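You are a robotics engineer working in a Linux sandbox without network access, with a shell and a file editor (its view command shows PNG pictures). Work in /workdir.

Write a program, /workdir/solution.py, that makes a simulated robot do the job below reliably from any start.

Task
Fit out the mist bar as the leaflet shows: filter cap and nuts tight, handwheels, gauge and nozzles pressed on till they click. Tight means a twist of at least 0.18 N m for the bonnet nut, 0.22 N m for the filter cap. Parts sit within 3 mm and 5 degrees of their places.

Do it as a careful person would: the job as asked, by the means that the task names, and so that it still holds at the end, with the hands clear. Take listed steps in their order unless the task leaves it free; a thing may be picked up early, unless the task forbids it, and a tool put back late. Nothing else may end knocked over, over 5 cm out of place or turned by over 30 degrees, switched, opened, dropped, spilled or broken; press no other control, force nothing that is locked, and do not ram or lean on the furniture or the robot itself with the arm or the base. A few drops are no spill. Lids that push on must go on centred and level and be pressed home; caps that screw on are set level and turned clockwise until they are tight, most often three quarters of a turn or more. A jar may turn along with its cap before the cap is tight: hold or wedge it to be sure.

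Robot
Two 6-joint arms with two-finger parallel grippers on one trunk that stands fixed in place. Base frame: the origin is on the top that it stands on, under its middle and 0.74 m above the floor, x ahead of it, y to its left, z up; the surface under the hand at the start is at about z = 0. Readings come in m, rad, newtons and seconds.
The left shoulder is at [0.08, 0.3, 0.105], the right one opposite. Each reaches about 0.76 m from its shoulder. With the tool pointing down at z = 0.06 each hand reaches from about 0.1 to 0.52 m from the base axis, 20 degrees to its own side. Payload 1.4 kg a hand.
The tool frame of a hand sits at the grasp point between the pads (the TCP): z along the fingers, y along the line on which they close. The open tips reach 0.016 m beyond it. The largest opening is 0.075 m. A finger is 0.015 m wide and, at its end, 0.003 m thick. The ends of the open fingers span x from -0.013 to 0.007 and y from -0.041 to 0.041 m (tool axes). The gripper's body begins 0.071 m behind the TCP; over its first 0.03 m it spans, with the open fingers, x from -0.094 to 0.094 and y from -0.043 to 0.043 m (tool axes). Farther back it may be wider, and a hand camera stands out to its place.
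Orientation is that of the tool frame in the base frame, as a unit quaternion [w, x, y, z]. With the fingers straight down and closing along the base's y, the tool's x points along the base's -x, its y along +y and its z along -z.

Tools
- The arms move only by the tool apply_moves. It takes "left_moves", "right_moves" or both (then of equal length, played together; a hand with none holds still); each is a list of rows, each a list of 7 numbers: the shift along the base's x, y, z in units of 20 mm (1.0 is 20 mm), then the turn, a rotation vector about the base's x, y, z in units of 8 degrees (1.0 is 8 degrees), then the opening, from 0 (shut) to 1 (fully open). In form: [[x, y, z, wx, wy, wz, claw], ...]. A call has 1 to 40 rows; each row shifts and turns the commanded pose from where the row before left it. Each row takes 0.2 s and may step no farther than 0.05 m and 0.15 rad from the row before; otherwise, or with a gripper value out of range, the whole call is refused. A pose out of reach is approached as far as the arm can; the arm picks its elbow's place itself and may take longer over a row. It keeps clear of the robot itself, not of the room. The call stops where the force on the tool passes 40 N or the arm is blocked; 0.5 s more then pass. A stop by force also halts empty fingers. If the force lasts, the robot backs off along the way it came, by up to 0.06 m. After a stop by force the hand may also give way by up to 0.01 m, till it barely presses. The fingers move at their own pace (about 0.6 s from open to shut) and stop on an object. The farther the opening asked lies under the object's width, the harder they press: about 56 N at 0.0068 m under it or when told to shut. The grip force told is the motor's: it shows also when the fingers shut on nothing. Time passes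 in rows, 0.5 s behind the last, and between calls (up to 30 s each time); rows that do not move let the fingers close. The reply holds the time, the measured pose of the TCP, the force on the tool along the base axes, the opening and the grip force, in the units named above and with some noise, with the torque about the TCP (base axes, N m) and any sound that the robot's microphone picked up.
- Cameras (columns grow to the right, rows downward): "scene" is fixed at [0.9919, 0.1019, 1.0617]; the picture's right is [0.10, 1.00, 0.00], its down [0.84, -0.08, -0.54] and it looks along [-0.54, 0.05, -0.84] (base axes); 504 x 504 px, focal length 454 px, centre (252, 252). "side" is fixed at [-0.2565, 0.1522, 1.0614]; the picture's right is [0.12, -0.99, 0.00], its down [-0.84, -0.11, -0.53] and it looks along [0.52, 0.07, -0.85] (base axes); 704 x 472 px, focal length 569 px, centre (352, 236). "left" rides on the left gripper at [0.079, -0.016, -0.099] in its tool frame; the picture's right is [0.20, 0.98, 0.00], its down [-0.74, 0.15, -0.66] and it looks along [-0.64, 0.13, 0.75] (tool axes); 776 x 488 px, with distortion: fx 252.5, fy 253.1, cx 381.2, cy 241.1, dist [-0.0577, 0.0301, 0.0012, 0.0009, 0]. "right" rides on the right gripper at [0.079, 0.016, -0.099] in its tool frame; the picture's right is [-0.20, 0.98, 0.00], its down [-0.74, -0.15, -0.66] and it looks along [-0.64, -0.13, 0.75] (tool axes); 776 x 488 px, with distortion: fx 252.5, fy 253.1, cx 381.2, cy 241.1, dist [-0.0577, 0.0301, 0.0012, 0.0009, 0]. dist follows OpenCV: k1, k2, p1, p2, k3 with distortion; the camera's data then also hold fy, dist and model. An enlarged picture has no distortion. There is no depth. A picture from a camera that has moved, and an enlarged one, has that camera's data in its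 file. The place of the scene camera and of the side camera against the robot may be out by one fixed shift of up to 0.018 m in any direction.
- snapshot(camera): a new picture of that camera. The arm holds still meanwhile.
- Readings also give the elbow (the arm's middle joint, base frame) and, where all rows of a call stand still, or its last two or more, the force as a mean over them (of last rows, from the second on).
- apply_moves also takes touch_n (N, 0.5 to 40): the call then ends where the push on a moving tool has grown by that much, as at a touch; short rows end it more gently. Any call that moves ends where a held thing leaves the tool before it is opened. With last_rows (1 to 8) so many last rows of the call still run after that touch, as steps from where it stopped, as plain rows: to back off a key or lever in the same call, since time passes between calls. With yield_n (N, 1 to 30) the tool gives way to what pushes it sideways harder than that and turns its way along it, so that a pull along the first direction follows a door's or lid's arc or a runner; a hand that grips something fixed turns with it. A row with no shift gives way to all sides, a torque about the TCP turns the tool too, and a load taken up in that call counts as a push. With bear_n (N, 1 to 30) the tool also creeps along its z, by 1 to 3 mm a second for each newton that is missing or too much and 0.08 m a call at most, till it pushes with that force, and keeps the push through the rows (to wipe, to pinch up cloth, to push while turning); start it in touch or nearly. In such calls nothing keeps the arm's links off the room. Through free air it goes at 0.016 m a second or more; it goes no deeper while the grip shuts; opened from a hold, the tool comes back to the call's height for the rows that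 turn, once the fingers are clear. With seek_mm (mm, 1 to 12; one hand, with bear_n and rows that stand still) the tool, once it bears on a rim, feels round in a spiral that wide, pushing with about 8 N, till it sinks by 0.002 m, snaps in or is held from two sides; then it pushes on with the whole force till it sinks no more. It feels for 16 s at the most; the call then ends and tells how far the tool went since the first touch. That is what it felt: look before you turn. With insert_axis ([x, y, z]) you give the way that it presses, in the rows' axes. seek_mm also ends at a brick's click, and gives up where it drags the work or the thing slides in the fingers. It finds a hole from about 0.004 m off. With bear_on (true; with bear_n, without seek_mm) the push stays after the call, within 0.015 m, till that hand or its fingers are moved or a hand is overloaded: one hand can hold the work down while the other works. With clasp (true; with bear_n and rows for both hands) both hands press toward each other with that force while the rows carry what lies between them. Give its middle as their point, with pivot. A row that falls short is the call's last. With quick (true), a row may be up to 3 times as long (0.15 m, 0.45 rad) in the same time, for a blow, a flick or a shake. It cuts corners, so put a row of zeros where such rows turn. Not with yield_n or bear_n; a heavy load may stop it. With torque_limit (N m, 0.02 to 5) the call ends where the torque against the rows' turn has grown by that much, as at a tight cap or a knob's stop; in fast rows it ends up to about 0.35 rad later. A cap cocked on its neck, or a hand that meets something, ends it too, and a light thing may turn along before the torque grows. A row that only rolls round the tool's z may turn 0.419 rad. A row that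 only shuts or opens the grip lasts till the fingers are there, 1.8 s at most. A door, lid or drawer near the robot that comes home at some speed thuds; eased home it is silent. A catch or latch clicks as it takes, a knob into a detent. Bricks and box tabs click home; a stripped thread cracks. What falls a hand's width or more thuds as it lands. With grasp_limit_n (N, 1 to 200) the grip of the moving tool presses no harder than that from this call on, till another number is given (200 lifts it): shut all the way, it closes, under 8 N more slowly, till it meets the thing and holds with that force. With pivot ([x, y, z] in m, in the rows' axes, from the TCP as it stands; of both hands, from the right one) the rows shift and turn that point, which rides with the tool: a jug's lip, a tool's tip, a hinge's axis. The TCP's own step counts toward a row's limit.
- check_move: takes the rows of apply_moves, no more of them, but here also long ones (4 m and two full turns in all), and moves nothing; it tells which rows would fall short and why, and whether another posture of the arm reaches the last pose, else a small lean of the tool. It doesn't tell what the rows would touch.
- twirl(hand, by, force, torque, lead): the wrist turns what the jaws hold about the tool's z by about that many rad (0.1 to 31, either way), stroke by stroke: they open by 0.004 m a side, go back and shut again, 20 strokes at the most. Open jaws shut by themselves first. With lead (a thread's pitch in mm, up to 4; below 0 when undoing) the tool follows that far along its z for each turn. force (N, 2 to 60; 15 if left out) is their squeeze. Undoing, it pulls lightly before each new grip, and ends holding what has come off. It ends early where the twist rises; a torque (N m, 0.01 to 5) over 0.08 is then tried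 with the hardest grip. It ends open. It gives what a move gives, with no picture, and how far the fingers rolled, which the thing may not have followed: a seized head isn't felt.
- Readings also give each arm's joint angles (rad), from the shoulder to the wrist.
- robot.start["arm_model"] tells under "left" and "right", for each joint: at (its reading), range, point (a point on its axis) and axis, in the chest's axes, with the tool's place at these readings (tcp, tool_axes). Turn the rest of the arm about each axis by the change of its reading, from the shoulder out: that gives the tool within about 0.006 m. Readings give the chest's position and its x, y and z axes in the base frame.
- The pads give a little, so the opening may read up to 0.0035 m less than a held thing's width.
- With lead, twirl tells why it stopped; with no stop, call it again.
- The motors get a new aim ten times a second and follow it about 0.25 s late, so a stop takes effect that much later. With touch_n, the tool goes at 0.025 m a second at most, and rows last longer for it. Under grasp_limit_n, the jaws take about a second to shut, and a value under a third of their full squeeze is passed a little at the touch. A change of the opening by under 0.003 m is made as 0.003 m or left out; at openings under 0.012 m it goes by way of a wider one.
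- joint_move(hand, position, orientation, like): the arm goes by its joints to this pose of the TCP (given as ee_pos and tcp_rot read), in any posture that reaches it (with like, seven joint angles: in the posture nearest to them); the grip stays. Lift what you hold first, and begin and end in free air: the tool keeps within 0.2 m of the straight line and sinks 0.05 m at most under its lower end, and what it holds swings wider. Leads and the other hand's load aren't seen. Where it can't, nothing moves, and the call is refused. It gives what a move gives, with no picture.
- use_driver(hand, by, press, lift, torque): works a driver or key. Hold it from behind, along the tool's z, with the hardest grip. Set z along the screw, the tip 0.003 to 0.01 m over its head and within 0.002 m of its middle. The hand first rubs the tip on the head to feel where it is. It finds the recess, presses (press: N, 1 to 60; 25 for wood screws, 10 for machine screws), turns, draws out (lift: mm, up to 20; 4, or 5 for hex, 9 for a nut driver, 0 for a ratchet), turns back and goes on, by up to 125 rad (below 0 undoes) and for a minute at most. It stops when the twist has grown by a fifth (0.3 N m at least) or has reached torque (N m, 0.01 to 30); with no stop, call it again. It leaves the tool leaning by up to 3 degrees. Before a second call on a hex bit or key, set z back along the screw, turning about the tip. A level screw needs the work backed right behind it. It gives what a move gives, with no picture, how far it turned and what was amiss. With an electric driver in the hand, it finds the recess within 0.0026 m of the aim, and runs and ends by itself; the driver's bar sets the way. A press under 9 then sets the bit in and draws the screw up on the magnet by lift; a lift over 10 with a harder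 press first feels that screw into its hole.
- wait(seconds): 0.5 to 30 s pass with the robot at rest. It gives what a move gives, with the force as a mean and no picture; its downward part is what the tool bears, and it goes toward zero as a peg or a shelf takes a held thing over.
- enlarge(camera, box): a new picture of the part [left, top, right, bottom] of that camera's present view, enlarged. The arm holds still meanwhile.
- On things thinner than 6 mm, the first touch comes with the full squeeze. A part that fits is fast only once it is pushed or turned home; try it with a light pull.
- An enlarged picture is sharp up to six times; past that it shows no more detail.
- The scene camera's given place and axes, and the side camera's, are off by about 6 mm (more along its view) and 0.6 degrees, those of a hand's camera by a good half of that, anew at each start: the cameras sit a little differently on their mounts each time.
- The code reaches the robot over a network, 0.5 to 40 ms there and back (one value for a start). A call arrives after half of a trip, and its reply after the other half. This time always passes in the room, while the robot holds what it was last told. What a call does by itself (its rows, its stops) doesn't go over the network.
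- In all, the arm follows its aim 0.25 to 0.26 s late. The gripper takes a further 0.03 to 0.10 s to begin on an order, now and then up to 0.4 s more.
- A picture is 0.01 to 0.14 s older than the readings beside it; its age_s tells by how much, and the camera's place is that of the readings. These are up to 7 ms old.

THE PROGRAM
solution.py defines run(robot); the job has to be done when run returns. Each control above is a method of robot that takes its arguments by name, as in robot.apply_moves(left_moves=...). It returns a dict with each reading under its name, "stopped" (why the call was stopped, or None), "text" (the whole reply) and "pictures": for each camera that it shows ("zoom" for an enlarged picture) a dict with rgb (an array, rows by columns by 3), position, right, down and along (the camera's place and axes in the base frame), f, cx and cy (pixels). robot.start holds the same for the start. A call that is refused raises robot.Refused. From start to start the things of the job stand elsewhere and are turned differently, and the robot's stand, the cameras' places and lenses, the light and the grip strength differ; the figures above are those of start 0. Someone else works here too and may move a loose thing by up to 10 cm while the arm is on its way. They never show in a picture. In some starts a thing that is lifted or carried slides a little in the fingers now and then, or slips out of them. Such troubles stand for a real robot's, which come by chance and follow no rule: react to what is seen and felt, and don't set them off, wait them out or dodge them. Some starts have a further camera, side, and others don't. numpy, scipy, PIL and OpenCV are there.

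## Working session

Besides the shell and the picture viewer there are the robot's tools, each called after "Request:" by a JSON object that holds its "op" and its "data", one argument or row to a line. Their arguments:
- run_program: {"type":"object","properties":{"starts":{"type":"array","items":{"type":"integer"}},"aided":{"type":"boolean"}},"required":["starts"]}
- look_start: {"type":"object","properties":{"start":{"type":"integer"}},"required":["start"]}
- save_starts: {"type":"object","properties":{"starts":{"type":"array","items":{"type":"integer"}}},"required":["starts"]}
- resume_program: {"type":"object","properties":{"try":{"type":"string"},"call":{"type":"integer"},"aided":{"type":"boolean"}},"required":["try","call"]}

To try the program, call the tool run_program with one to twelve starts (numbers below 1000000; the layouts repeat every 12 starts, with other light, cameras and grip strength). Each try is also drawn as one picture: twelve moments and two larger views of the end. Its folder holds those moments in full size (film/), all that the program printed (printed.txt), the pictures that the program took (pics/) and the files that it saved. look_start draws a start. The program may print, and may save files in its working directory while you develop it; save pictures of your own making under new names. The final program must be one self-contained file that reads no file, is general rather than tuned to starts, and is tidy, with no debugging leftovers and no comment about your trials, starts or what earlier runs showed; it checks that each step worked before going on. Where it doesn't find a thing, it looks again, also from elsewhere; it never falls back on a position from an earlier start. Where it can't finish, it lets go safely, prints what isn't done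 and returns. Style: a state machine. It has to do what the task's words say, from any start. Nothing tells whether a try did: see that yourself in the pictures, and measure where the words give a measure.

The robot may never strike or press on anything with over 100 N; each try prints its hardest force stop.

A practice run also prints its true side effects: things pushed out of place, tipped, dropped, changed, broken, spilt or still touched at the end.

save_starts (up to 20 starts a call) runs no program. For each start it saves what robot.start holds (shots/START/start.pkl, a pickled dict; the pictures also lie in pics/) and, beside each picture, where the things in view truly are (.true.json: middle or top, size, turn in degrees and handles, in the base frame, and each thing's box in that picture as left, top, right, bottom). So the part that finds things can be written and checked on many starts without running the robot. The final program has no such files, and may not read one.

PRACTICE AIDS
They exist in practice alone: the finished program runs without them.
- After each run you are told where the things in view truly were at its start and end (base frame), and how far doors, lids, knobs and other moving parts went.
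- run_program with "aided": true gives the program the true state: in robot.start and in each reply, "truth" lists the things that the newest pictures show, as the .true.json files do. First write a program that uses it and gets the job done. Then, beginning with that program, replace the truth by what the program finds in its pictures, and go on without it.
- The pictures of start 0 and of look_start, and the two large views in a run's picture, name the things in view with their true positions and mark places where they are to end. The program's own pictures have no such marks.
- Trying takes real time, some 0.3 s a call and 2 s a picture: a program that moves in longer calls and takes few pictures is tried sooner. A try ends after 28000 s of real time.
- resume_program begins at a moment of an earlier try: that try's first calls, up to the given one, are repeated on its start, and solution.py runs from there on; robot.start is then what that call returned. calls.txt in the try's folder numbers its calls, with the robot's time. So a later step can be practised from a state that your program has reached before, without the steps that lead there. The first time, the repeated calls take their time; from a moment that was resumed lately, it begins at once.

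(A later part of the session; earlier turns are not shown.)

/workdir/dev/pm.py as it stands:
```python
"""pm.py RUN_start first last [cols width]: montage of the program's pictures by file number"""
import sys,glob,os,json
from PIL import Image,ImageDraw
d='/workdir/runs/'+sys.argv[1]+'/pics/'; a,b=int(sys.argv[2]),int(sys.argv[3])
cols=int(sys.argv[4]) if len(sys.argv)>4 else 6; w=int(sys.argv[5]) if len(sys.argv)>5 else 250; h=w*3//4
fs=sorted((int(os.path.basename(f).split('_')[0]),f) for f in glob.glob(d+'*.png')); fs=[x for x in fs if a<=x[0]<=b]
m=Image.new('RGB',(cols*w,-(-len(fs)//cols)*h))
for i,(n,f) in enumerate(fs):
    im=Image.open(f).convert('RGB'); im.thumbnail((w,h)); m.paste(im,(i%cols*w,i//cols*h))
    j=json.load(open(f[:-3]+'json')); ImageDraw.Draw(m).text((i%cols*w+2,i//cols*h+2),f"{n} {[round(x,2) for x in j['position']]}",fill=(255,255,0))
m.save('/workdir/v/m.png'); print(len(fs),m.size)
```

```bash
cd /workdir && cat src/j_grasp.py
```

```text
# ---------------------------------------------------------------- grasps

PAD = np.array([(6.5, 15.5), (-6.5, 15.5), (-29.6, -12.6), (6.5, -12.6)]) * MM
CORNER, TIP = np.array([6.5, 0, 15.5]) * MM, np.array([0, 0, 15.5]) * MM
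SPINS = np.arange(36) * 10 * DEG
RISE, DEEPEST = 0.035, 0.0125
RING_WALL, RING_MIDDLE, RING_OPENING = 4.6 * MM, 25.4 * MM, 8 * MM


class Grasps:
    """Ways to hold a kind: its pose in the tool, the width and the point at which it is pinched, the tool's tilt against
    its axis, and a cost. Each is made from a tilt, a height on the part, a depth in the fingers and a spin."""

    def __init__(self, found):
        self.in_tool, self.width, self.pinch, self.ways, self.cost = map(np.array, zip(*found))
        self.tilt = self.ways[:, 0]

    @property
    def endwise(self):
        return abs(self.in_tool[0, 1, 2]) > 0.75

    def only(self, in_tool):
        """The one grasp that the hand has on a part."""
        twin = copy.copy(self)
        twin.in_tool, twin.pinch, twin.ways = in_tool[None], np.zeros((1, 3)), np.zeros((1, 4))
        twin.tilt = np.arccos(-in_tool[2:3, 2].clip(-1, 1))
        return twin

    def tools(self, skew):
        """The tool's pose against the part for each grasp and spin. With a skew the fingers come at a slant, and
        turn the part into line as they close."""
        pinch = frames(np.eye(3), self.pinch)
        slants = frames(turns(0, np.where(self.pinch[:, 1] > 0, -skew, skew)), np.zeros(3))
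        return frames(turns(2, SPINS + self.ways[:, 3:]), np.zeros(3)) @ (pinch @ slants @ np.linalg.inv(self.in_tool @ pinch))[:, None]


def by_wall():
    """The ring keeps round when its wall is pinched between the corners of the pads."""
    for tilt, side in itertools.product(np.r_[0:30:10, 30:76:3] * DEG, (1, -1)):
        rot = rot_y(math.pi + tilt)
        centre = CORNER + [0, side * RING_MIDDLE, 0] - rot @ [max(0.012 * (tilt - 45 * DEG), -6.5 * MM), 0, 0.5 * MM]
        yield frame(rot, centre), RING_WALL, (0, -side * RING_MIDDLE, 3 * MM), (tilt, 0, 0, 0), min((tilt / DEG - 45) ** 2 / 100, 6)


def by_ends():
    """A standing cartridge that is too far off for level fingers is pinched between its top and the underside of its collar."""
    for tilt, slant, spin, side in itertools.product(np.arange(-30, 31, 5) * DEG, np.array([62, 65, 68]) * DEG, (0, 5 * DEG), (1, -1)):
        across, collar = np.array([0, side * math.cos(slant), math.sin(slant)]), np.array([0, -side * 11.3, 25.6]) * MM
        width = (np.array([0, side * 5, 57.5]) * MM - collar) @ across
        pinch = collar + across * width / 2
        in_tool = frame(rot_y(math.pi + tilt) @ rot_x(-side * slant), (0, 0, 0.012)) @ frame(None, -pinch)
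        yield in_tool, width, pinch, (tilt, 0, 0, spin), 2 + (tilt / (20 * DEG)) ** 2 + (slant - 62 * DEG) / (4 * DEG)


def by_side(kind, ways):
    """Grasps across a round stretch; they cost more as the touch gets shorter and nearer to the fingertips."""
    own, edges = obstacles_of(Body(kind.solids, np.eye(4))), np.roll(PAD, -1, 0) - PAD
    for radius, low, high in kind.holds:
        wider = [drum for drum in own if drum.half[0] > radius + 1.5 * MM]
        lines = np.array([[(x, 0, z) for z in np.arange(low + 0.25 * MM, high, 0.5 * MM)] for x in (-2 * MM, 0, 2 * MM)])
        hand = hand_balls("left", 2 * radius)
        for way in ways[(ways[:, 1] > low) & (ways[:, 1] <= high) & (ways[:, 2] <= DEEPEST)]:
            tilt, height, depth, _ = way
            in_tool = frame(rot_y(math.pi + tilt), (0, 0, depth)) @ frame(None, (0, 0, -height))
            x, _, z = carry(in_tool, lines).T[..., None]
            touch = ((z - PAD[:, 1]) * edges[:, 0] > (x - PAD[:, 0]) * edges[:, 1]).all(-1).sum(0).min() * 0.5 * MM
            balls = placed(inverse(in_tool), hand)
            if touch >= min(7 * MM, 0.7 * (high - low)) and clearance(balls, wider) > 2 * MM < clearance(balls[2 * len(FINGER_BALLS):], own):
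                cost = 3 * (1 - min(touch / min(0.018, high - low), 1)) + np.interp(depth, (0.008, 0.011, DEEPEST), (0, 0.4, 1.9))
                yield in_tool, 2 * radius, height * UP, way, cost


@functools.cache
def grasps_of(kind):
    """The usual grasps on a kind."""
    if kind is RING:
        return Grasps(by_wall())
    heights = np.concatenate([np.linspace(low + 2 * MM, high, 3 + int((high - low) / 0.012)) for _, low, high in kind.holds])
    return Grasps(by_side(kind, np.array(list(itertools.product(np.arange(-180, 180, 7.5) * DEG, heights, (0.008, 0.011, DEEPEST), [0])))))


def shortfall(value, least, enough, slack=0.0):
    """A cost of 0 for a value that is enough, rising to 1 at the least, and endless more than some slack beyond that."""
    share = np.maximum(enough - value, 0) / (enough - least)
    return np.where(share > 1 + slack, np.inf, share ** 2)


def levelled(pose):
    """The same pose of a turned part, spun so that its y is level."""
    across = np.cross(UP, pose[:3, 2]) if abs(pose[2, 2]) < 0.95 else np.cross(pose[:3, 2], [1, 0, 0])
    return frame(np.c_[np.cross(unit(across), pose[:3, 2]), unit(across), pose[:3, 2]], pose[:3, 3])


def tool_costs(room, tools, opening, rise, wanted=True, touching=False, closing=0.0, taking=False):
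    """What it costs to bring the hand straight down to each of some poses: endless where it can't be done.
    Where the fingertips are meant to touch, only the rest of the hand has to be clear. A fingertip may stand
    on the table if it lifts off as the fingers close by so much. To take a part, the hand may lean on its way."""
    costs, hand = np.full(tools.shape[:-2], np.inf), hand_balls(room.side, opening)
    short = functools.partial(shortfall, slack=room.slack)
    index = np.nonzero((tools[..., 2, 2] < -0.1) & wanted)
    low, inside = room.arm.solve(tools[index])
    high, above = room.arm.solve(room.arm.raised(tools[index], rise) if taking else frame(None, rise * UP) @ tools[index])
    cost = 3 * short(np.minimum(inside, above + 0.01), 0.03, 0.15)
    for tool, weight in room.arm.failures:
        cost += weight * np.exp(-np.linalg.norm((tools[index] - tool)[:, :3] * [1, 1, 1, 15], axis=(1, 2)) ** 2 / 0.3)
    live = np.flatnonzero(np.isfinite(cost))
    tips = hand[:, 2] > -0.008
    heights = tools[index][live, 2, :3] @ hand[:, :3].T + tools[index][live, 2, 3:] - hand[:, 3]
    lowest = heights[:, tips].min(1) + touching
    cost[live] += 3 * (lowest < 0) + 1.5 * short(lowest + np.abs(tools[index][live, 2, 1]) * np.broadcast_to(closing, costs.shape)[index][live] / 2, 0, 3 * MM)
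    cost[live] += 2 * short(heights[:, ~tips].min(1), 2.5 * MM, 8 * MM)
    for joints in (low, high):
        live = np.flatnonzero(np.isfinite(cost))
        if len(live) and not touching:
            cost[live] += 4 * short(clearance(placed(tool_pose(room.side, joints[live]), hand[tips]), room.things, 6 * MM), 0.5 * MM, 6 * MM)
        live = np.flatnonzero(np.isfinite(cost))
        if len(live):
            cost[live] += 4 * short(clearance(arm_balls(room.side, joints[live], hand[~tips]), room.things, 0.012), 2.5 * MM, 0.012)
    live = np.flatnonzero(np.isfinite(cost))
    if len(live):
        cost[live] += 4 * short(room.from_robot(low[live], hand, room.other_parked), -3 * MM, 0.015)
    costs[index] = cost
    return costs


class Station:
    """A pose of a part at which an arm takes it or lets it go, and the cost of each grasp and spin there."""

    def __init__(self, room, kind, pose, spare, rise=RISE, wanted=None, skew=0.0, grasps=None, taking=False):
        self.arm, self.grasps, self.pose, self.skew = room.arm, grasps or grasps_of(kind), levelled(pose), skew
        if room.arm.held:
            self.grasps = self.grasps.only(room.arm.held.in_tool)
        self.opening = ring_opening(skew) if kind is RING else OPEN if self.grasps.endwise else min(2 * kind.radius + spare, OPEN)
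        self.tools, self.rise, self.taking = self.pose @ self.grasps.tools(skew), rise, taking
        self.closing = (self.opening - self.grasps.width[:len(self.tools), None]) * (abs(pose[2, 2]) < 0.7 and not room.arm.held)
        self.costs = self.costs_at(room, kind, self.pose, self.tools, self.closing, True if wanted is None else wanted[:, None])
        self.costs += 6 * self.tools[..., 2, 1] ** 2

    def costs_at(self, room, kind, pose, tools, closing, wanted=True):
        if self.skew and kind is not RING:
            room = copy.copy(room)
            room.things = room.things + obstacles_of(Body(kind.solids, pose))
        return tool_costs(room, tools, self.opening, self.rise, wanted, kind is RING, closing, self.taking)

    @property
    def best(self):
        return self.costs.min(1)

    @property
    def least(self):
        return (self.best + self.grasps.cost).min()

    def tool(self, grasp):
        return self.tools[grasp, np.argmin(self.costs[grasp])]

    def allows(self, scene, thing, tool, grasp):
        """Tells whether the hand still has room, or nearly, to come down to a pose by a thing."""
        tools = frames(np.eye(3), np.outer([0, 1, 2], MM * UP)) @ tool
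        return np.isfinite(self.costs_at(Room(scene, self.arm, [thing], 0.55), thing.kind, thing.pose, tools, self.closing[grasp, 0])).any()


def ring_opening(skew):
    """The opening round the ring's wall. At a slant it is such that the lower finger stands on the rack."""
    return 2 * (0.011 - 2.5 * MM * math.cos(skew)) / math.sin(skew) - 6 * MM if skew else RING_OPENING


def hidden(room, tools, point, radius):
    """How much (0 to 1) other things hide a point from the hand's camera; those within a radius of it don't count."""
    way = (tools @ room.arm.camera_in_tool())[..., :3, 3] - point
    shares = np.minimum(np.arange(radius, 0.14, 0.008) / np.linalg.norm(way[..., :2], axis=-1)[..., None], 1)
    points = point + way[..., None, :] * shares[..., None]
    return np.clip(0.5 - clearance(np.concatenate([points, np.zeros(points.shape[:-1] + (1,))], -1), room.things, 6 * MM) / 0.012, 0, 1)


def sight_costs(room, tools, seat):
    """What it costs that the hand's camera sees the post of a seat from low down or past the held part, or either of them
    past other things."""
    heights = np.array([min(seat.entry, 0.06) - 5 * MM, seat.entry + 5 * MM + seat.kind.middle[2]]) - seat.home
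    post, part = carry(room.scene.bar @ seat.pose, np.outer(heights, UP))
    way = (tools @ room.arm.camera_in_tool())[..., :3, 3] - post
    slope = np.interp(np.arctan2(way[..., 2], np.linalg.norm(way[..., :2], axis=-1)) / DEG, (20, 45, 66, 78), (4, 0, 0, 8))
    return 4 * hidden(room, tools, post, 0.036) + 5 * hidden(room, tools, part, 0.036) + slope * (seat.kind is not RING)


def seat_station(room, seat, wanted=None):
    """The station at a seat. There the tool should stand steeply, see well, and for a thread have room to turn clockwise."""
    lowest = seat.entry + 2 * MM if seat.kind is RING else seat.home
    pose = shifted(room.scene.bar @ seat.pose, (lowest - seat.home) * UP)
    station = Station(room, seat.kind, pose, 0.012 if seat.fixing == "screw" else 0.008, seat.over - lowest + 0.012, wanted)
    station.costs += 2.5 * station.grasps.tilt[:, None] ** 2
    if seat.fixing == "screw":
        ahead = np.cumprod([np.roll(station.costs < 9, step, 1) for step in range(13)], 0)
        station.costs = station.costs + 5 * shortfall((ahead.sum(0) - 1) * SPINS[1], 25 * DEG, 120 * DEG)
    live = np.isfinite(station.costs)
    if live.any() and seat.fixing == "press":
        joints = room.arm.solve(station.tools[live])[0]
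        strained = joints + torques_for(room.side, joints, pushing(pose[:3, 3], 24)) / STIFFNESS
        station.costs[live] += 30 * np.maximum(0.03 - room.arm.inside(strained), 0)
        station.costs += 24 * np.maximum(np.abs(station.grasps.tilt[:, None]) - 45 * DEG, 0)
    if live.any():
        station.costs[live] += sight_costs(room, frame(None, (seat.entry + 5 * MM - lowest) * UP) @ station.tools[live], seat)
    return station


class Move:
    """A part, and the grasp with which one arm takes it from one station to another (a seat, or a place on the table)."""

    def __init__(self, thing, pick, put, seat=None):
        self.thing, self.arm, self.pick, self.put, self.seat = thing, pick.arm, pick, put, seat
        costs = pick.best + put.best + pick.grasps.cost
        self.grasp, self.parallax = np.argmin(costs), np.zeros(3)
        self.cost = costs[self.grasp] + 3 * (thing.sightings == 0)


def pick_option(room, thing, slant=None, grasps=None):
    """A station at which a part lies: the usual one, or one where the fingers open less widely or come at a slant."""
    kind, skew = thing.kind, slant or 0.0
    spare = 0.013 if slant is None else 0.01 + 0.04 * abs(skew) if skew else 0.006
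    station = Station(room, kind, thing.pose, spare, skew=skew, grasps=grasps, taking=True)
    station.costs += 0 if slant is None else 3 + abs(skew) / ((24 if thing.lying else 12) * DEG) if skew else 2
    live = np.isfinite(station.costs)
    if live.any():
        station.costs[live] += 5 * hidden(room, room.arm.raised(station.tools[live], RISE), thing.middle, 0.02)
    return station


def most_skew(thing):
    """How far the closing fingers can be relied on to turn a part into line."""
    return (28 if thing.kind.height < 3 * thing.kind.radius else 60 if thing.lying else 15) * DEG


def refined(room, thing, station):
    """A station that is bred from another, which may be short of room, by varying its best grasp ever more finely."""
    chance, loose = np.random.default_rng(0), Room(room.scene, room.arm, [thing], 2.0)
    for spread in np.geomspace(1.5, 0.2, 16):
        way = station.grasps.ways[np.argmin(station.best + station.grasps.cost)]
        ways = np.r_[[way], way + spread * chance.normal(0, [5 * DEG, 3 * MM, 1.5 * MM, 4 * DEG], (50, 4))]
        slant = np.clip(station.skew + spread * chance.normal(0, 5 * DEG), -most_skew(thing), most_skew(thing)) if station.skew else 0.0
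        station = min(station, pick_option(loose, thing, slant, Grasps(by_side(thing.kind, ways))), key=lambda option: option.least)
    return pick_option(Room(room.scene, room.arm, [thing], 0.4), thing, station.skew, station.grasps)


def pick_station(scene, arm, thing):
    """The station at which a part is taken best. The harder it is to get at, the more ways are tried."""
    room, kind = Room(scene, arm, [thing]), thing.kind
    options = [pick_option(room, thing)]
    if (options[0].best < 1).mean() < 0.2 and kind is not RING:
        options.append(pick_option(room, thing, 0.0))
    best = min(options, key=lambda station: -np.exp(-station.best / 2).sum())
    if best.least < 7 or norm(thing.middle - shoulder(arm.side)) > 0.82:
        return best
    if kind is RING:
        return min(best, pick_option(room, thing, 45 * DEG), key=lambda station: station.least)
    if kind is CARTRIDGE and not thing.lying:
        best = min(best, pick_option(Room(scene, arm, [thing], 0.4), thing, grasps=Grasps(by_ends())), key=lambda station: station.least)
    loose, slants = Room(scene, arm, [thing], 2.0), np.arange(12 * DEG, most_skew(thing) + DEG, 12 * DEG)
    for group in ([0.0], slants, -slants):
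        start = min((pick_option(loose, thing, slant) for slant in group), key=lambda station: station.least)
        if start.least < 2 * best.least:
            best = min(best, refined(room, thing, start), key=lambda station: station.least)
    return best


def free_places(scene, thing, rests, chance, count):
    """Poses in which a part could be laid on a clear, well seen bit of the table, the handiest first."""
    cells = carry(scene.bar, CELLS[scene.unseen < 0.3]) * [1, 1, 0]
    taken = Room(scene, scene.arms[0], [thing]).things + PARKED_GUARDS["left"] + PARKED_GUARDS["right"]
    taken += [obstacles_of(Body(EASEL, leaflet.pose), 0.03)[0] for leaflet in scene.all_of(LEAFLET)]
    space = clearance(np.c_[cells + [0, 0, 0.015], np.zeros(len(cells))][:, None], taken, 0.1) - thing.kind.reach
    out = np.array([np.linalg.norm(cells[:, :2] - shoulder(side)[:2], axis=1) for side in SIDES])
    handy = (space > 0.02) & (np.abs(out - 0.39).min(0) < 0.13) & (out.min(0) > 0.2) & (cells[:, 0] > 0.12)
    costs = 3 * shortfall(space, 0, 0.06) + 3 * np.linalg.norm(cells - thing.middle, axis=1) + chance.uniform(0, 1.5, len(cells))
    for index in itertools.islice(itertools.cycle(np.flatnonzero(handy)[np.argsort(costs[handy])][:count]), count):
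        rest = rests[chance.integers(len(rests))]
        yield frame(rot_z(chance.uniform(-math.pi, math.pi)), cells[index]) @ frame(None, -carry(rest, thing.kind.middle) * [1, 1, 0]) @ rest, costs[index] / 2


def handy_rests(thing):
    """The ways in which a part is laid down on its way: upright, or on its side if it is long or isn't upright yet."""
    kind = thing.kind
    return [rest for rest in kind.rests if rest[2, 2] > 0.9 or rest[2, 2] > -0.5 and (thing.pose[2, 2] < 0.7 or kind.height > 5 * kind.radius)]


def picks_of(scene, things):
    """The things and the stations at which they can be taken, the easiest first."""
    picks = [(thing, pick_station(scene, arm, thing)) for thing in things for arm in scene.arms]
    return sorted(((thing, pick) for thing, pick in picks if np.isfinite(pick.best).any()), key=lambda pair: pair[1].least)


def relays(scene, thing, pick, puts, chance, later):
    """Moves to places on the table, each with the cost of going on from there, in a later scene, to one of some stations."""
    for pose, cost in free_places(scene, thing, handy_rests(thing), chance, 48):
        move = Move(thing, pick, Station(Room(scene, pick.arm, [thing]), thing.kind, pose, 0.012, wanted=np.isfinite(pick.best), grasps=pick.grasps))
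        if np.isfinite(move.cost):
            laid = Thing(thing.kind, pose, 1)
            onward = [Move(laid, Station(Room(later, put.arm, [thing]), thing.kind, pose, 0.013, wanted=np.isfinite(put.best)), put) for put in puts]
            move.cost += cost + 3 + min([next_move.cost for next_move in onward] + [30])
            yield move


def cheapest(moves, enough=11):
    """The first of some moves that is cheap enough, or else the cheapest that can be made."""
    best = None
    for move in moves:
        best = move if move.cost < (best.cost if best else np.inf) else best
        if move.cost < enough:
            break
    return best


def plan_move(scene, seat, chance):
    """The best move that brings a part to a seat, or to a place from which that can be done."""
    on_it = [thing for thing in scene.all_of(seat.kind) if norm((thing.middle - (scene.bar @ seat.pose)[:3, 3])[:2]) < 0.03]
    puts = [seat_station(Room(scene, arm, on_it), seat) for arm in scene.arms]
    puts = [put for put in puts if np.isfinite(put.best).any()]
    picks = picks_of(scene, on_it or scene.all_of(seat.kind)) if puts else []
    direct = [Move(thing, pick, put, seat) for thing, pick in picks for put in puts if put.arm is pick.arm and put.grasps is pick.grasps]
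    return cheapest(itertools.chain(sorted(direct, key=lambda move: move.cost),
                                    *(relays(scene, thing, pick, puts, chance, scene) for thing, pick in picks[:2])))


def effort(scene, thing):
    """What the easiest grasp on a thing costs."""
    return min((pick.least for _, pick in picks_of(scene, [thing])), default=np.inf)


def plan_relay(scene, thing, chance, later):
    """The best move that lays a part down in a handier place."""
    seat = next(seat for seats in STEPS for seat in seats if seat.kind is thing.kind)
    puts = [seat_station(Room(later, arm), seat) for arm in scene.arms]
    return cheapest(move for _, pick in picks_of(scene, [thing]) for move in relays(scene, thing, pick, puts, chance, later))


def without_parts(scene):
    bare = copy.copy(scene)
    bare.loose = [thing for thing in scene.loose if thing.kind in FIXTURES]
    return bare


def plan_rescue(scene, thing, chance):
    """A move that takes a part out from where the parts on the bar would later hem it in, or None if there is no need."""
    step, own = next((index, seat) for index, seats in enumerate(STEPS) for seat in seats if seat.kind is thing.kind)
    later = without_parts(scene)
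    later.fitted = [Thing(seat.kind, seat.pose) for seats in STEPS[:step + 1] for seat in seats if seat is not own]
    then = effort(later, thing)
    return None if then < 6 or then <= effort(scene, thing) + 1.2 else plan_relay(scene, thing, chance, later)


def plan_clearing(scene, kind, chance):
    """A move that takes another part out of the way of the hand that would grasp one of a kind, or None."""
    for thing, pick in picks_of(without_parts(scene), scene.all_of(kind)):
        hand = placed(pick.tool(np.argmin(pick.best + pick.grasps.cost)), hand_balls(pick.arm.side, pick.opening))
        for other in scene.loose:
            if other.kind in PARTS and other is not thing and clearance(hand, obstacles_of(other)) < 8 * MM:
                if move := plan_relay(scene, other, chance, scene):
                    return move
    return None
```

View /workdir/runs/057_start85/film.png

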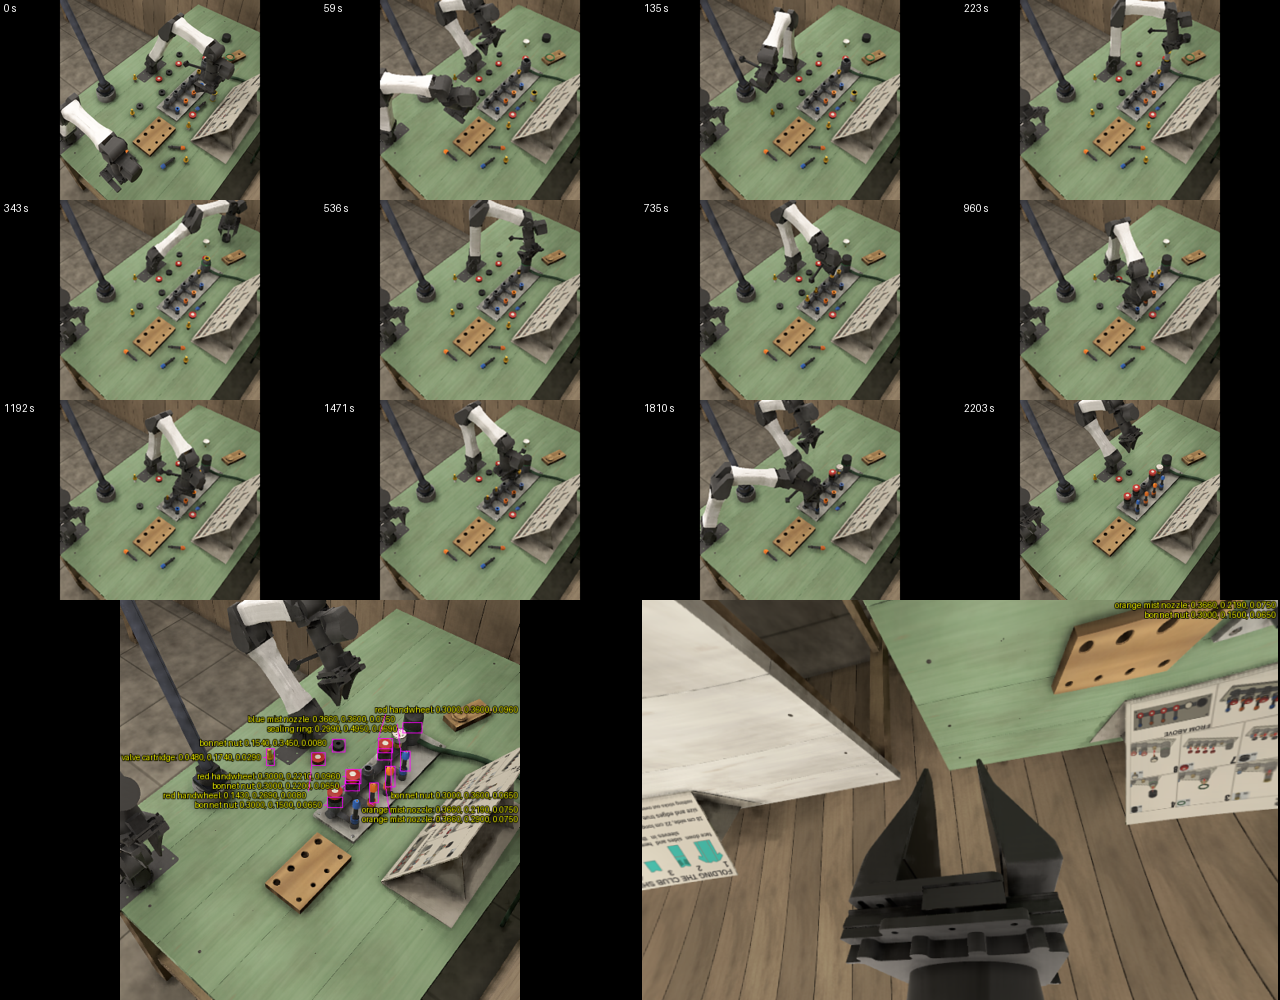

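```bash
cd /workdir && cat dev/drive.py dev/batch_stub.py; sed -n 1,200p dev/pv.py; cat src/c_models.py
```

```text
"""Practice driver: checkpoints and logs around the state machine."""
import lib,ckpt,time,traceback,os,glob
from lib import *
from spy import Spy,keep_view
def drive(robot,resume=None,stop=None,setup=None,views=False):
    R=Spy(robot); DBG.spy=R; DBG.log=open('log.txt','w'); t0=time.time(); store=[]; crashes=0
    if resume:
        job,name,R.n=ckpt.load(resume,R)
        for a in job.scene.arms:
            if a.side+'_ee_pos' in robot.start: a.take(robot.start)
    else: job,name=Job(R),'look_round'
    if views:
        look=lib.Scene.look
        def look2(s,arm,points=None,*a,**k):
            v=look(s,arm,points,*a,**k); keep_view(v,'full' if points is None else 'zoom',store,s); store[-1]['n']=R.n; return v
        lib.Scene.look=look2
    if setup: name=setup(job) or name
    state=getattr(job,name)
    try:
        while state:
            name=state.__name__; ckpt.save((job,name,R.n),f'c{R.n:04d}_{name}.pkl'); note('>',name)
            if stop and stop(job,name): break
            try: state=state()
            except robot.Refused as e:
                note('REFUSED',str(e)[:300],traceback.format_exc()[-700:]); state=job.choose if job.may('refusal',4) else None
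            except (KeyError,AttributeError,TypeError,ValueError,IndexError,NameError,AssertionError,ZeroDivisionError,np.linalg.LinAlgError):
                note('CRASH',traceback.format_exc()); print('CRASH',traceback.format_exc()[-300:]); crashes+=1
                state=job.choose if crashes<4 else None
    except Exception:
        note(traceback.format_exc()); print(traceback.format_exc()[-600:])
    finally:
        note('real',round(time.time()-t0),'robot',round(R.spent),'cpu',round(time.process_time()))
        pickle.dump(dict(views=store,log=R.log,start=robot.start,state=job.scene.calibration.state),open('log.pkl','wb'))
import sys; sys.path.insert(0,'/workdir/dev')
from drive import *
def run(robot): drive(robot,stop=lambda job,name: DBG.spy.t>4000)
"""Views of a run from its pics/ folder and checkpoints: at(run, n) -> job, view (the picture taken at call n)"""
from t23 import *
import json,re,glob
from mont import mont
def job_at(run,n,after=True):
    fs=sorted(glob.glob(f'/workdir/runs/{run}/c*.pkl')); ns=[int(re.search(r'c(\d+)_',f).group(1)) for f in fs]
    k=min(m for m in ns if m>=n) if after else max(m for m in ns if m<=n)
    return ckpt.load([f for f,m in zip(fs,ns) if m==k][0],Fake)[0]
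def pic_near(run,pose):
    best=None
    for f in sorted(glob.glob(f'/workdir/runs/{run}/pics/*_zoom.json')):
        j=json.load(open(f)); d=norm(np.array(j['position'])-pose[:3,3])+.1*norm(np.array(j['along'])-pose[:3,2])
        if best is None or d<best[0]-1e-9: best=(d,f,j)
    return best
def pics_of(run): return sorted(glob.glob(f'/workdir/runs/{run}/pics/*_zoom.png'))
def at(run,n):
    """the checkpoint must be at the same posture as the picture"""
    job=job_at(run,n); arm=job.move.arm; sc=job.scene
    shot_=cv2.resize(cv2.imread(sorted(glob.glob(f'/workdir/runs/{run}/s{n:04d}_*.jpg'))[0]),(97,61),interpolation=cv2.INTER_AREA).astype(float)
    raw=tool_pose(arm.side,arm.read)@arm.mount; c=[]
    for f in pics_of(run):
        j=json.load(open(f[:-3]+'json'))
        if norm(np.array(j['position'])-raw[:3,3])<.04: c.append((np.abs(cv2.resize(cv2.imread(f),(97,61),interpolation=cv2.INTER_AREA)-shot_).mean(),f,j))
    _,f,j=min(c,key=lambda x:x[0]); j['rgb']=cv2.imread(f)[:,:,::-1]
    v=View(j,arm.camera((arm.read,arm.lag))@(inverse(raw)@picture_pose(j) if norm(np.array(j['position'])-raw[:3,3])>.001 else np.eye(4))); v.arm,v.reading,v.gap,v.zoom=arm,(arm.read,arm.lag),arm.gap,j['f']/253; v.other_joints=sc.other(arm).joints; v.note=str(n)
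    return job,v
def draw(v,bodies,others=(),gamma=1.,scale=1,all_=False):
    im=(255*(v.picture['rgb'][:,:,::-1]/255.)**gamma).astype(np.uint8); im=cv2.resize(im,None,fx=scale,fy=scale,interpolation=cv2.INTER_CUBIC)
    for b in bodies:
        px=v.project(contours_of(b,v.pose[:3,3])[0])[0] if all_ else Outline(v,b,list(others),7.0).pixels
        for p in px: cv2.circle(im,tuple(int(x) for x in ((p+.5)*scale-.5)*8),7,(255,0,255),-1,cv2.LINE_AA,3)
    cv2.putText(im,v.note,(4,16),0,.6,(0,0,255),2); return im
def views(run,first,last,job=None):
    """replays the readings from the checkpoint at or before `first`, and yields (call, job, view) for each enlarge up to `last`"""
    fs=sorted(glob.glob(f'/workdir/runs/{run}/c*.pkl')); k,f=max((int(re.search(r'c(\d+)_',f).group(1)),f) for f in fs if int(re.search(r'c(\d+)_',f).group(1))<first or f==fs[0])
    job=job or ckpt.load(f,Fake)[0]; sc=job.scene
    log=pickle.load(open(f'/workdir/runs/{run}/log.pkl','rb'))['log']
    pics=sorted(glob.glob(f'/workdir/runs/{run}/pics/*_zoom.json'),key=lambda f:int(re.search(r'(\d+)_zoom',f).group(1)))
    zooms=[e['n'] for e in log if e['name']=='enlarge']; pics=dict(zip(zooms[::-1],pics[::-1]))
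    for e in log:
        if not k<e['n']<=last: continue
        if e['name'] in('apply_moves','joint_move'):
            side=e['args'].get('hand') or ('left' if 'left_moves' in e['args'] else 'right')
            next(a for a in sc.arms if a.side==side).take(e['r'])
        if e['name']=='enlarge' and e['n']>=first:
            arm=next(a for a in sc.arms if a.side==e['args']['camera']); j=json.load(open(pics[e['n']])); j['rgb']=cv2.imread(pics[e['n']][:-4]+'png')[:,:,::-1].copy()
            v=View(j,arm.camera((arm.read,arm.lag))); box=e['args']['box']
            v.arm,v.reading,v.gap,v.zoom=arm,(arm.read,arm.lag),arm.gap,776/(box[2]-box[0]); v.other_joints=sc.other(arm).joints; v.note=str(e['n'])
            yield e['n'],job,v


# ---------------------------------------------------------------- the things of the job (sizes in mm)

class Kind:
    """A kind of loose thing: its shape, how many there are, the hue by which it is spotted and half the width of
    that spot, and the poses in which it rests on a level top."""

    def __init__(self, name, solids, count, hue, spot, rests, spacing):
        self.name, self.solids, self.count, self.rests = name, solids, count, rests
        self.hue, self.spot = HUES.index(hue), spot * MM
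        self.skin = Skin(solids, spacing * MM)
        self.middle = (self.skin.points.min(0) + self.skin.points.max(0)) / 2
        self.reach = float(np.linalg.norm(self.skin.points - self.middle, axis=1).max())


class PartKind(Kind):
    """A turned part. `holds` are the round stretches (radius, from, to) by which it is gripped. Each of its `rests`, the
    usual one first, is the tilt of its axis and the height of its foot."""

    def __init__(self, name, outline, count, hue, spot, holds, rests):
        shape = Lathe(outline)
        self.radius, self.height = shape.rz.max(0)
        self.holds = np.array(holds) * MM
        rests = [frame(rot_y(tilt * DEG), (0, 0, height * MM)) for tilt, height in rests]
        super().__init__(name, [shape], count, hue, spot, rests, 1.6 + self.radius / MM / 6)


def nozzle(colour):
    outline = [(0, 0, "black"), (3.9, 0), (4.9, 1), (4.9, 14.6), (7.9, 14.6), (7.9, 18.5), (5.8, 21.2), (5.8, 59.6, colour), (10, 59.6),
               (10, 72.8), (5, 79), (2.1, 79, "brass"), (2.1, 80.4), (0, 80.4)]
    return PartKind(colour + " nozzle", outline, 2, colour, 8, [(5.8, 22, 59), (10, 59.6, 72.8)], [(87.4, 7.3), (0, 0)])


SCREEN = PartKind("filter screen", [
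    (0, 0, "yellow"), (15, 0), (15.4, 0.5), (15.4, 6.8), (14.6, 6.8, "mesh"), (14.6, 55.3, "yellow"), (15.4, 55.3), (15.4, 61.5),
    (15, 62), (11.3, 62, "brass bore"), (11.3, 55, "bore"), (11.3, 20), (0, 20)], 1, "yellow", 4, [(15.3, 0, 62)], [(0, 0), (90, 15.4)])
RING = PartKind("sealing ring", [
    (23.3, 0, "green side"), (27, 0), (27.5, 0.5), (27.5, 5.5, "green"), (27, 6), (23.3, 6, "green side"), (23.3, 0)],
    1, "green", 2.6, [], [(0, 0)])
CAP = PartKind("filter cap", [(22, 0, "black"), (27.2, 0), (27.2, 31), (26, 35.4, "black top"), (20.3, 38.4), (0, 38.4)],
               1, "dark", 22, [(27.2, 0, 31)], [(0, 0), (180, 38.4), (90, 27.2)])
CARTRIDGE = PartKind("cartridge", [
    (0, 0, "steel"), (7, 0), (8, 1), (8, 6.3, "rubber"), (8, 8.2, "steel"), (8, 18.2, "rubber"), (8, 20.1, "steel"), (8, 25.6, "brass"),
    (11.3, 25.6), (11.3, 28.7), (5.9, 28.7), (5.9, 56.7), (4.6, 58), (0, 58)], 4, "yellow", 7, [(5.9, 29, 57), (8, 1, 25)], [(0, 0), (82.6, 7.9)])
NUT = PartKind("bonnet nut", [(13, 0, "black"), (18.1, 0), (18.1, 15, "black top"), (17.1, 16), (6.6, 16, "black"), (6.6, 12), (13, 12), (13, 0)],
               4, "dark", 10, [(18.1, 0, 15)], [(0, 0), (180, 16), (90, 18.1)])
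WHEEL = PartKind("handwheel", [(6, 0, "red side"), (19, 0), (19, 12.7, "red"), (17.1, 15), (8, 15, "white"), (0, 15)],
                 4, "red", 7, [(19, 0, 12.7)], [(0, 0), (180, 15), (90, 19)])
GAUGE = PartKind("gauge", [
    (0, 0, "brass"), (3.8, 0), (4.8, 1), (4.8, 15.5), (7.4, 15.5), (7.4, 29.5, "chrome"), (20.8, 29.5), (20.8, 45.4),
    (18.4, 46.8, "white"), (0, 46.8)], 1, "white", 9, [(20.8, 29.5, 45.4)], [(0, 0), (180, 46.8), (61, 4), (90, 20.8)])
BLUE, ORANGE = nozzle("blue"), nozzle("orange")

FILTER_AT, GAUGE_AT = (-135, 0), (-67, 0)
VALVES_AT = [(70 * i, 0) for i in range(4)]
NOZZLES_AT = [((70 * i, 66), kind) for i, kind in enumerate((BLUE, ORANGE, ORANGE, BLUE))]


class Seat:
    """Where a part goes: its place on the bar, the heights of its foot at which it clears what stands there, enters
    and is home, and whether it is laid in, pressed or screwed."""

    def __init__(self, kind, at, over, entry, home, fixing):
        self.kind, self.pose, self.fixing = kind, at_mm(*at, home), fixing
        self.over, self.entry, self.home = over * MM, entry * MM, home * MM


STEPS = [[Seat(SCREEN, FILTER_AT, 85.7, 85.7, 40.2, "lay")], [Seat(RING, FILTER_AT, 102.5, 85.7, 66.2, "lay")],
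         [Seat(CAP, FILTER_AT, 102.5, 85.7, 72, "screw")], [Seat(CARTRIDGE, at, 65.7, 65.7, 40.5, "lay") for at in VALVES_AT],
         [Seat(NUT, at, 98.7, 86.7, 57, "screw") for at in VALVES_AT], [Seat(WHEEL, at, 98.7, 98.7, 88.8, "press") for at in VALVES_AT],
         [Seat(GAUGE, GAUGE_AT, 55.7, 55.7, 40.5, "press")], [Seat(kind, at, 49.7, 49.7, 35.3, "press") for at, kind in NOZZLES_AT]]


def post(at, body, shoulder_z, neck, top, bore, depth, paint="grey"):
    inner = "bore" if paint == "grey" else paint + " bore"
    return Lathe([(0, 11.3, "grey"), (body, 11.3), (body, shoulder_z - 0.6), (body - 0.6, shoulder_z), (neck, shoulder_z + 0.01, paint),
                  (neck, top - 0.6), (neck - 0.6, top), (bore + 1.3, top), (bore, top - 1.3, inner), (bore, top - depth),
                  (0, top - depth)], at_mm(*at))


BAR = [block((-179.5, 249.5), (-40, 94), (0, 11.3), "plate"), rod(11.3, (-135, 0, 23.8), (235, 0, 23.8), "grey"),
       post(FILTER_AT, 27.7, 66.2, 21.5, 85.7, 16.3, 45.5), post(GAUGE_AT, 12.7, 40.7, 11, 55.7, 5.3, 15.5, "brass"),
       *(post(at, 16.7, 52.2, 12.4, 65.7, 8.4, 25) for at in VALVES_AT),
       *(post(at, 11.7, 33.7, 11, 49.7, 5.3, 14.5, kind.name.split()[0]) for at, kind in NOZZLES_AT),
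       *(rod(7.3, (x, 10, 22), (x, 66, 22), "grey") for x, _ in VALVES_AT)]
HOSE = [rod(9, a, b, "hose") for a, b in itertools.pairwise(
    [(-135, 20, 23.5), (-137, 65, 22), (-152, 100, 16), (-196, 155, 9), (-215, 220, 9), (-222, 340, 9)])]
WALL = [block((-900, 1000), (480, 560), (0, 900), "unknown"), block((-900, -765), (-900, 560), (0, 900), "unknown")]
BAR_SKIN = Skin(BAR, 14 * MM)
SHEET = Hull(list(itertools.product((-208, 208), (0, 4), (0, 298))), "paper", frame(rot_x(-30.2 * DEG), (0, 0, 7 * MM)))
EASEL = [block((-214, 214), (10, 200), (-10, 100), "unknown")]
LEAFLET = Kind("leaflet", [SHEET], 1, "white", 25, [np.eye(4)], 18)
LEAFLET.skin.paint[:] = PAINT["white"]  # its drawings may be of any hue, but only the white tells where it is
BIG_RACK = Kind("big rack", [block((-94, 94), (-55, 55), (0, 24), "wood")], 1, "wood", 22, [np.eye(4)], 9)
PEG = Lathe([(0, 20, "wood side"), (25, 20), (25, 28), (18.8, 28), (18.8, 33, "wood"), (17.8, 34), (0, 34)], at_mm(30, 0))
SMALL_RACK = Kind("ring rack", [block((-70, 70), (-31, 31), (0, 20), "wood"), PEG], 1, "wood", 18, [np.eye(4)], 7)
RACKS, PEG_STEP = (BIG_RACK, SMALL_RACK), 28 * MM
FIXTURES = (LEAFLET, *RACKS)
PARTS = (WHEEL, BLUE, ORANGE, SCREEN, CARTRIDGE, GAUGE, RING, CAP, NUT)

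STAND = [rod(54, (0, 0, 0), (0, 0, 60), "unknown"), rod(40, (0, 0, 60), (0, 0, 110), "unknown"), rod(22, (0, 0, 100), (-325, 0, 1000), "unknown")]
ARM_FOOT = [block((-37, 37), (-101, 101), (0, 20), "unknown"), rod(40, (0, 0, 20), (0, 0, 105), "unknown")]
LIMBS = ((1, [rod(46, (0, 0, -35), (0, 0, 300), "unknown")]), (2, [rod(42, (-55, 0, -20), (-60, 0, 280), "unknown")]))
WRIST = [rod(60, (-35, 0, -260), (-35, 0, -70), "unknown"), rod(18, (0, 0, -115), (100, 0, -108), "unknown")]

FINGER_CUTS = ((14.2, 5.6, -6.5, -0.1, 2.9), (-12.6, 5.7, -29.6, 0.7, 7.7), (-56, 6.1, -66.9, 3.5, 25.6))
FINGERS = [(side, [(x, side * y, z) for z, front, back, inner, outer in FINGER_CUTS[k:k + 2] for x in (front, back) for y in (inner, outer)])
           for side in (1, -1) for k in (0, 1)]
PALM = [block((-97, 10), (-70, 70), (-95, -55), "unknown"), block((-97, 0), (-50, 50), (-150, -95), "unknown")]


def fingers(gap):
    return [Hull(corners, "finger", frame(None, (0, side * gap / 2, 0))) for side, corners in FINGERS]
```

```bash
cd /workdir && ls shots | sort -n | tr '\n' ' '; ls runs/057_start86/pics | head -5; awk '{print $1,$2,$4}' runs/057_start86/calls.txt | sed -n 150,420p | awk '{printf "%s:%s:%s ", $1,int($2),substr($3,1,2)}' | fold -w 200; ls runs/057_start86/pics | wc -l
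```

```text
0 1 2 3 4 5 6 7 8 9 10 11 000_left.json
000_left.png
000_right.json
000_right.png
000_scene.json
150:310:ap 151:311:ap 152:312:ap 153:313:ap 154:314:ap 155:315:ap 156:316:ap 157:316:ap 158:318:ap 159:319:ap 160:321:ap 161:322:ap 162:323:ap 163:325:ap 164:326:ap 165:327:ap 166:329:ap 167:329:en 16
8:331:ap 169:333:ap 170:333:en 171:336:ap 172:337:ap 173:338:ap 174:339:ap 175:340:ap 176:341:ap 177:342:ap 178:343:ap 179:344:ap 180:344:ap 181:347:ap 182:347:en 183:347:en 184:349:jo 185:350:ap 186:
356:ap 187:356:en 188:356:en 189:361:ap 190:361:en 191:361:en 192:365:ap 193:365:en 194:370:ap 195:370:en 196:373:ap 197:373:en 198:378:ap 199:378:en 200:385:ap 201:385:en 202:390:ap 203:390:en 204:39
0:en 205:391:ch 206:394:ap 207:394:en 208:394:en 209:395:en 210:396:en 211:396:en 212:402:ap 213:402:en 214:402:en 215:405:ap 216:405:en 217:410:ap 218:410:en 219:411:en 220:415:ap 221:415:en 222:419:
ap 223:419:en 224:420:en 225:424:ap 226:424:en 227:424:en 228:425:en 229:428:ap 230:428:en 231:430:ch 232:438:ap 233:440:ap 234:440:en 235:440:en 236:441:ch 237:444:ap 238:445:jo 239:454:ap 240:454:en
 241:463:ap 242:464:jo 243:465:ap 244:471:ap 245:471:en 246:475:ap 247:476:ap 248:477:ap 249:478:ap 250:479:ap 251:480:ap 252:483:ap 253:483:en 254:486:ap 255:487:en 256:487:en 257:488:ap 258:489:ap 2
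59:491:ap 260:492:ap 261:493:ap 262:494:ap 263:495:ap 264:496:ap 265:497:ap 266:497:ap 267:498:ap 268:502:ap 269:504:ap 270:505:ap 271:507:ap 272:509:ap 273:511:ap 274:512:ap 275:514:ap 276:515:ap 277
:517:ap 278:518:ap 279:521:ap 280:521:en 281:524:jo 282:525:ap 283:530:ap 284:530:en 285:534:ap 286:535:ap 287:536:ap 288:537:ap 289:538:ap 290:539:ap 291:542:ap 292:542:en 293:549:ap 294:549:en 295:5
50:en 296:551:ap 297:552:ap 298:553:ap 299:554:ap 300:555:ap 301:556:ap 302:557:ap 303:558:ap 304:559:ap 305:562:ap 306:564:ap 307:565:ap 308:567:ap 309:569:ap 310:571:ap 311:573:ap 312:574:ap 313:576
:ap 314:579:ap 315:579:en 316:581:jo 317:582:ap 318:590:ap 319:591:ap 320:591:en 321:593:ap 322:593:en 323:594:jo 324:595:jo 325:596:jo 326:596:jo 327:597:jo 328:598:jo 329:599:jo 330:599:jo 331:600:j
o 332:601:jo 333:602:jo 334:602:jo 335:604:ap 336:606:ap 337:606:en 338:610:ap 339:610:en 340:610:en 341:612:ap 342:613:ap 343:614:ap 344:615:ap 345:616:ap 346:617:ap 347:618:ap 348:619:ap 349:620:ap 
350:621:ap 351:624:ap 352:626:ap 353:627:ap 354:629:ap 355:631:ap 356:632:ap 357:634:ap 358:636:ap 359:638:ap 360:638:en 361:640:jo 362:641:ap 363:642:ch 364:647:ap 365:647:en 366:648:ap 367:648:en 36
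8:649:ch 369:652:ap 370:653:ap 371:654:ap 372:656:ap 373:657:ap 374:658:ap 375:658:ap 376:660:ap 377:662:ap 378:662:en 379:662:ch 380:670:ap 381:671:en 382:671:en 383:672:ap 384:673:ap 385:675:ap 386:
676:ap 387:677:ap 388:678:ap 389:679:ap 390:680:ap 391:681:ap 392:682:ap 393:683:ap 394:683:ap 395:686:ap 396:688:ap 397:690:ap 398:692:ap 399:694:ap 400:696:ap 401:698:ap 402:699:ap 403:701:ap 404:70
4:ap 405:704:en 406:708:jo 407:709:ap 408:718:ap 409:720:ap 410:720:en 411:723:ap 412:725:ap 413:725:ap 414:726:ap 415:727:ap 416:728:ap 417:729:ap 418:732:ap 419:732:en 420:737:ap 470
```

View /workdir/runs/057_start86/film.png

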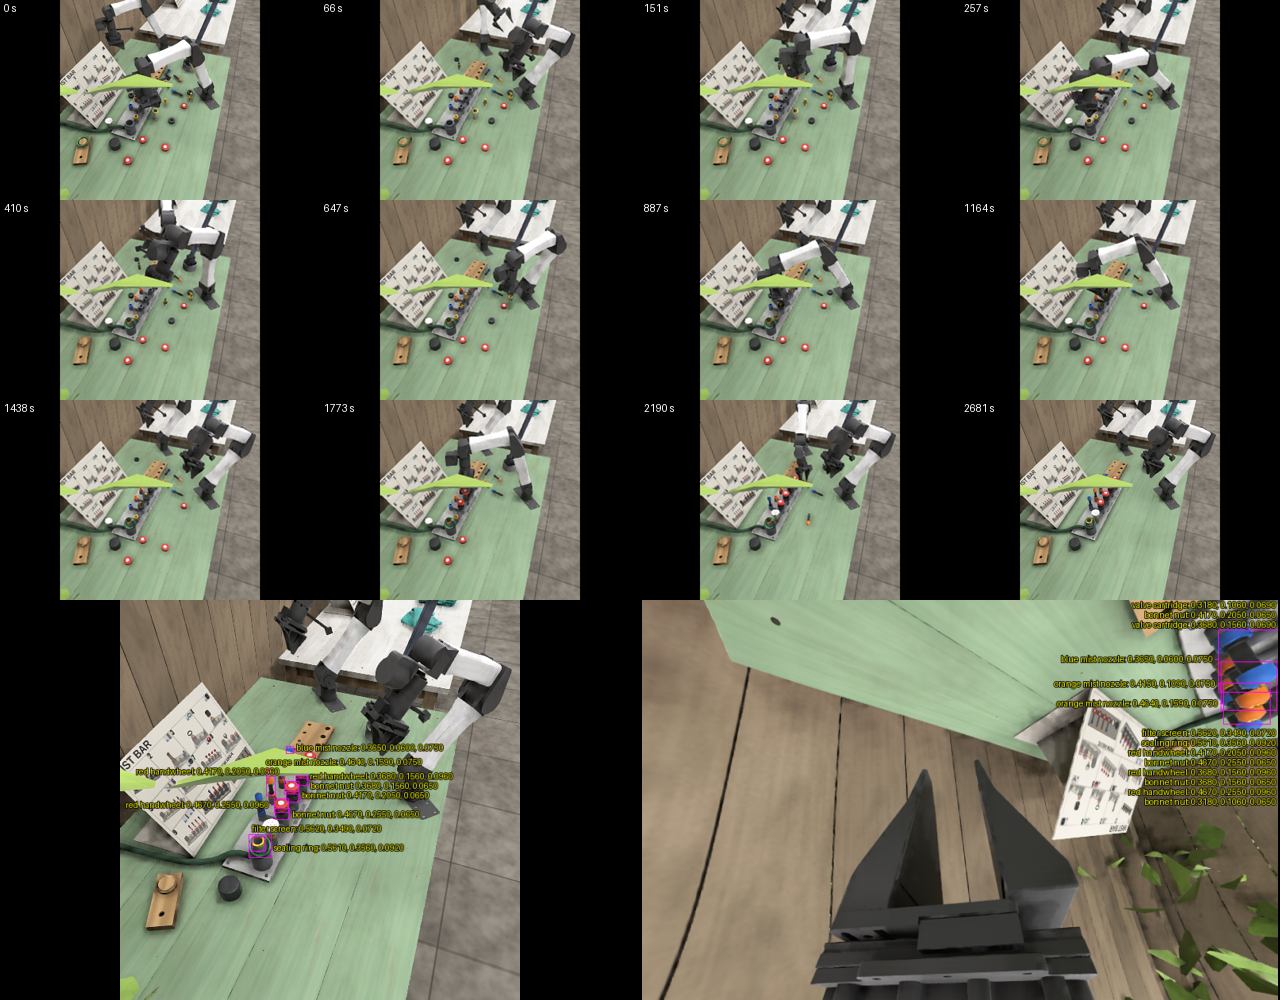

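```bash
cd /workdir && grep -n enlarge runs/057_start86/calls.txt | awk -F: '{print NR, $2}' | sed -n 66,90p | tr '\n' ';'; ls runs/057_start86/pics | head -12 | tr '\n' ' '
```

```text
66 204 390.9 s enlarge;67 207 394.7 s enlarge;68 208 394.7 s enlarge;69 209 395.7 s enlarge;70 210 396.2 s enlarge;71 211 396.6 s enlarge;72 213 402.1 s enlarge;73 214 402.4 s enlarge;74 216 405.6 s enlarge;75 218 410.3 s enlarge;76 219 411.1 s enlarge;77 221 415.5 s enlarge;78 223 419.2 s enlarge;79 224 420.0 s enlarge;80 226 424.2 s enlarge;81 227 424.7 s enlarge;82 228 425.0 s enlarge;83 230 428.9 s enlarge;84 234 440.1 s enlarge;85 235 440.7 s enlarge;86 240 454.3 s enlarge;87 245 471.7 s enlarge;88 253 483.1 s enlarge;89 255 487.0 s enlarge;90 256 487.1 s enlarge;000_left.json 000_left.png 000_right.json 000_right.png 000_scene.json 000_scene.png 000_side.json 000_side.png 004_zoom.json 004_zoom.png 005_zoom.json 005_zoom.png 
```

```bash
cd /workdir && grep -n enlarge runs/057_start86/calls.txt | awk -F: '{print NR+3, $2}' | sed -n 46,60p | tr '\n' ';'; python dev/pm.py 057_start86 50 61 4 380
```

```text
49 134 284.8 s enlarge;50 136 290.0 s enlarge;51 137 290.1 s enlarge;52 139 296.0 s enlarge;53 140 296.1 s enlarge;54 142 299.2 s enlarge;55 167 329.7 s enlarge;56 170 333.8 s enlarge;57 182 347.3 s enlarge;58 183 347.8 s enlarge;59 187 356.1 s enlarge;60 188 356.6 s enlarge;61 190 361.1 s enlarge;62 191 361.7 s enlarge;63 193 365.6 s enlarge;6 (1520, 570)
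```

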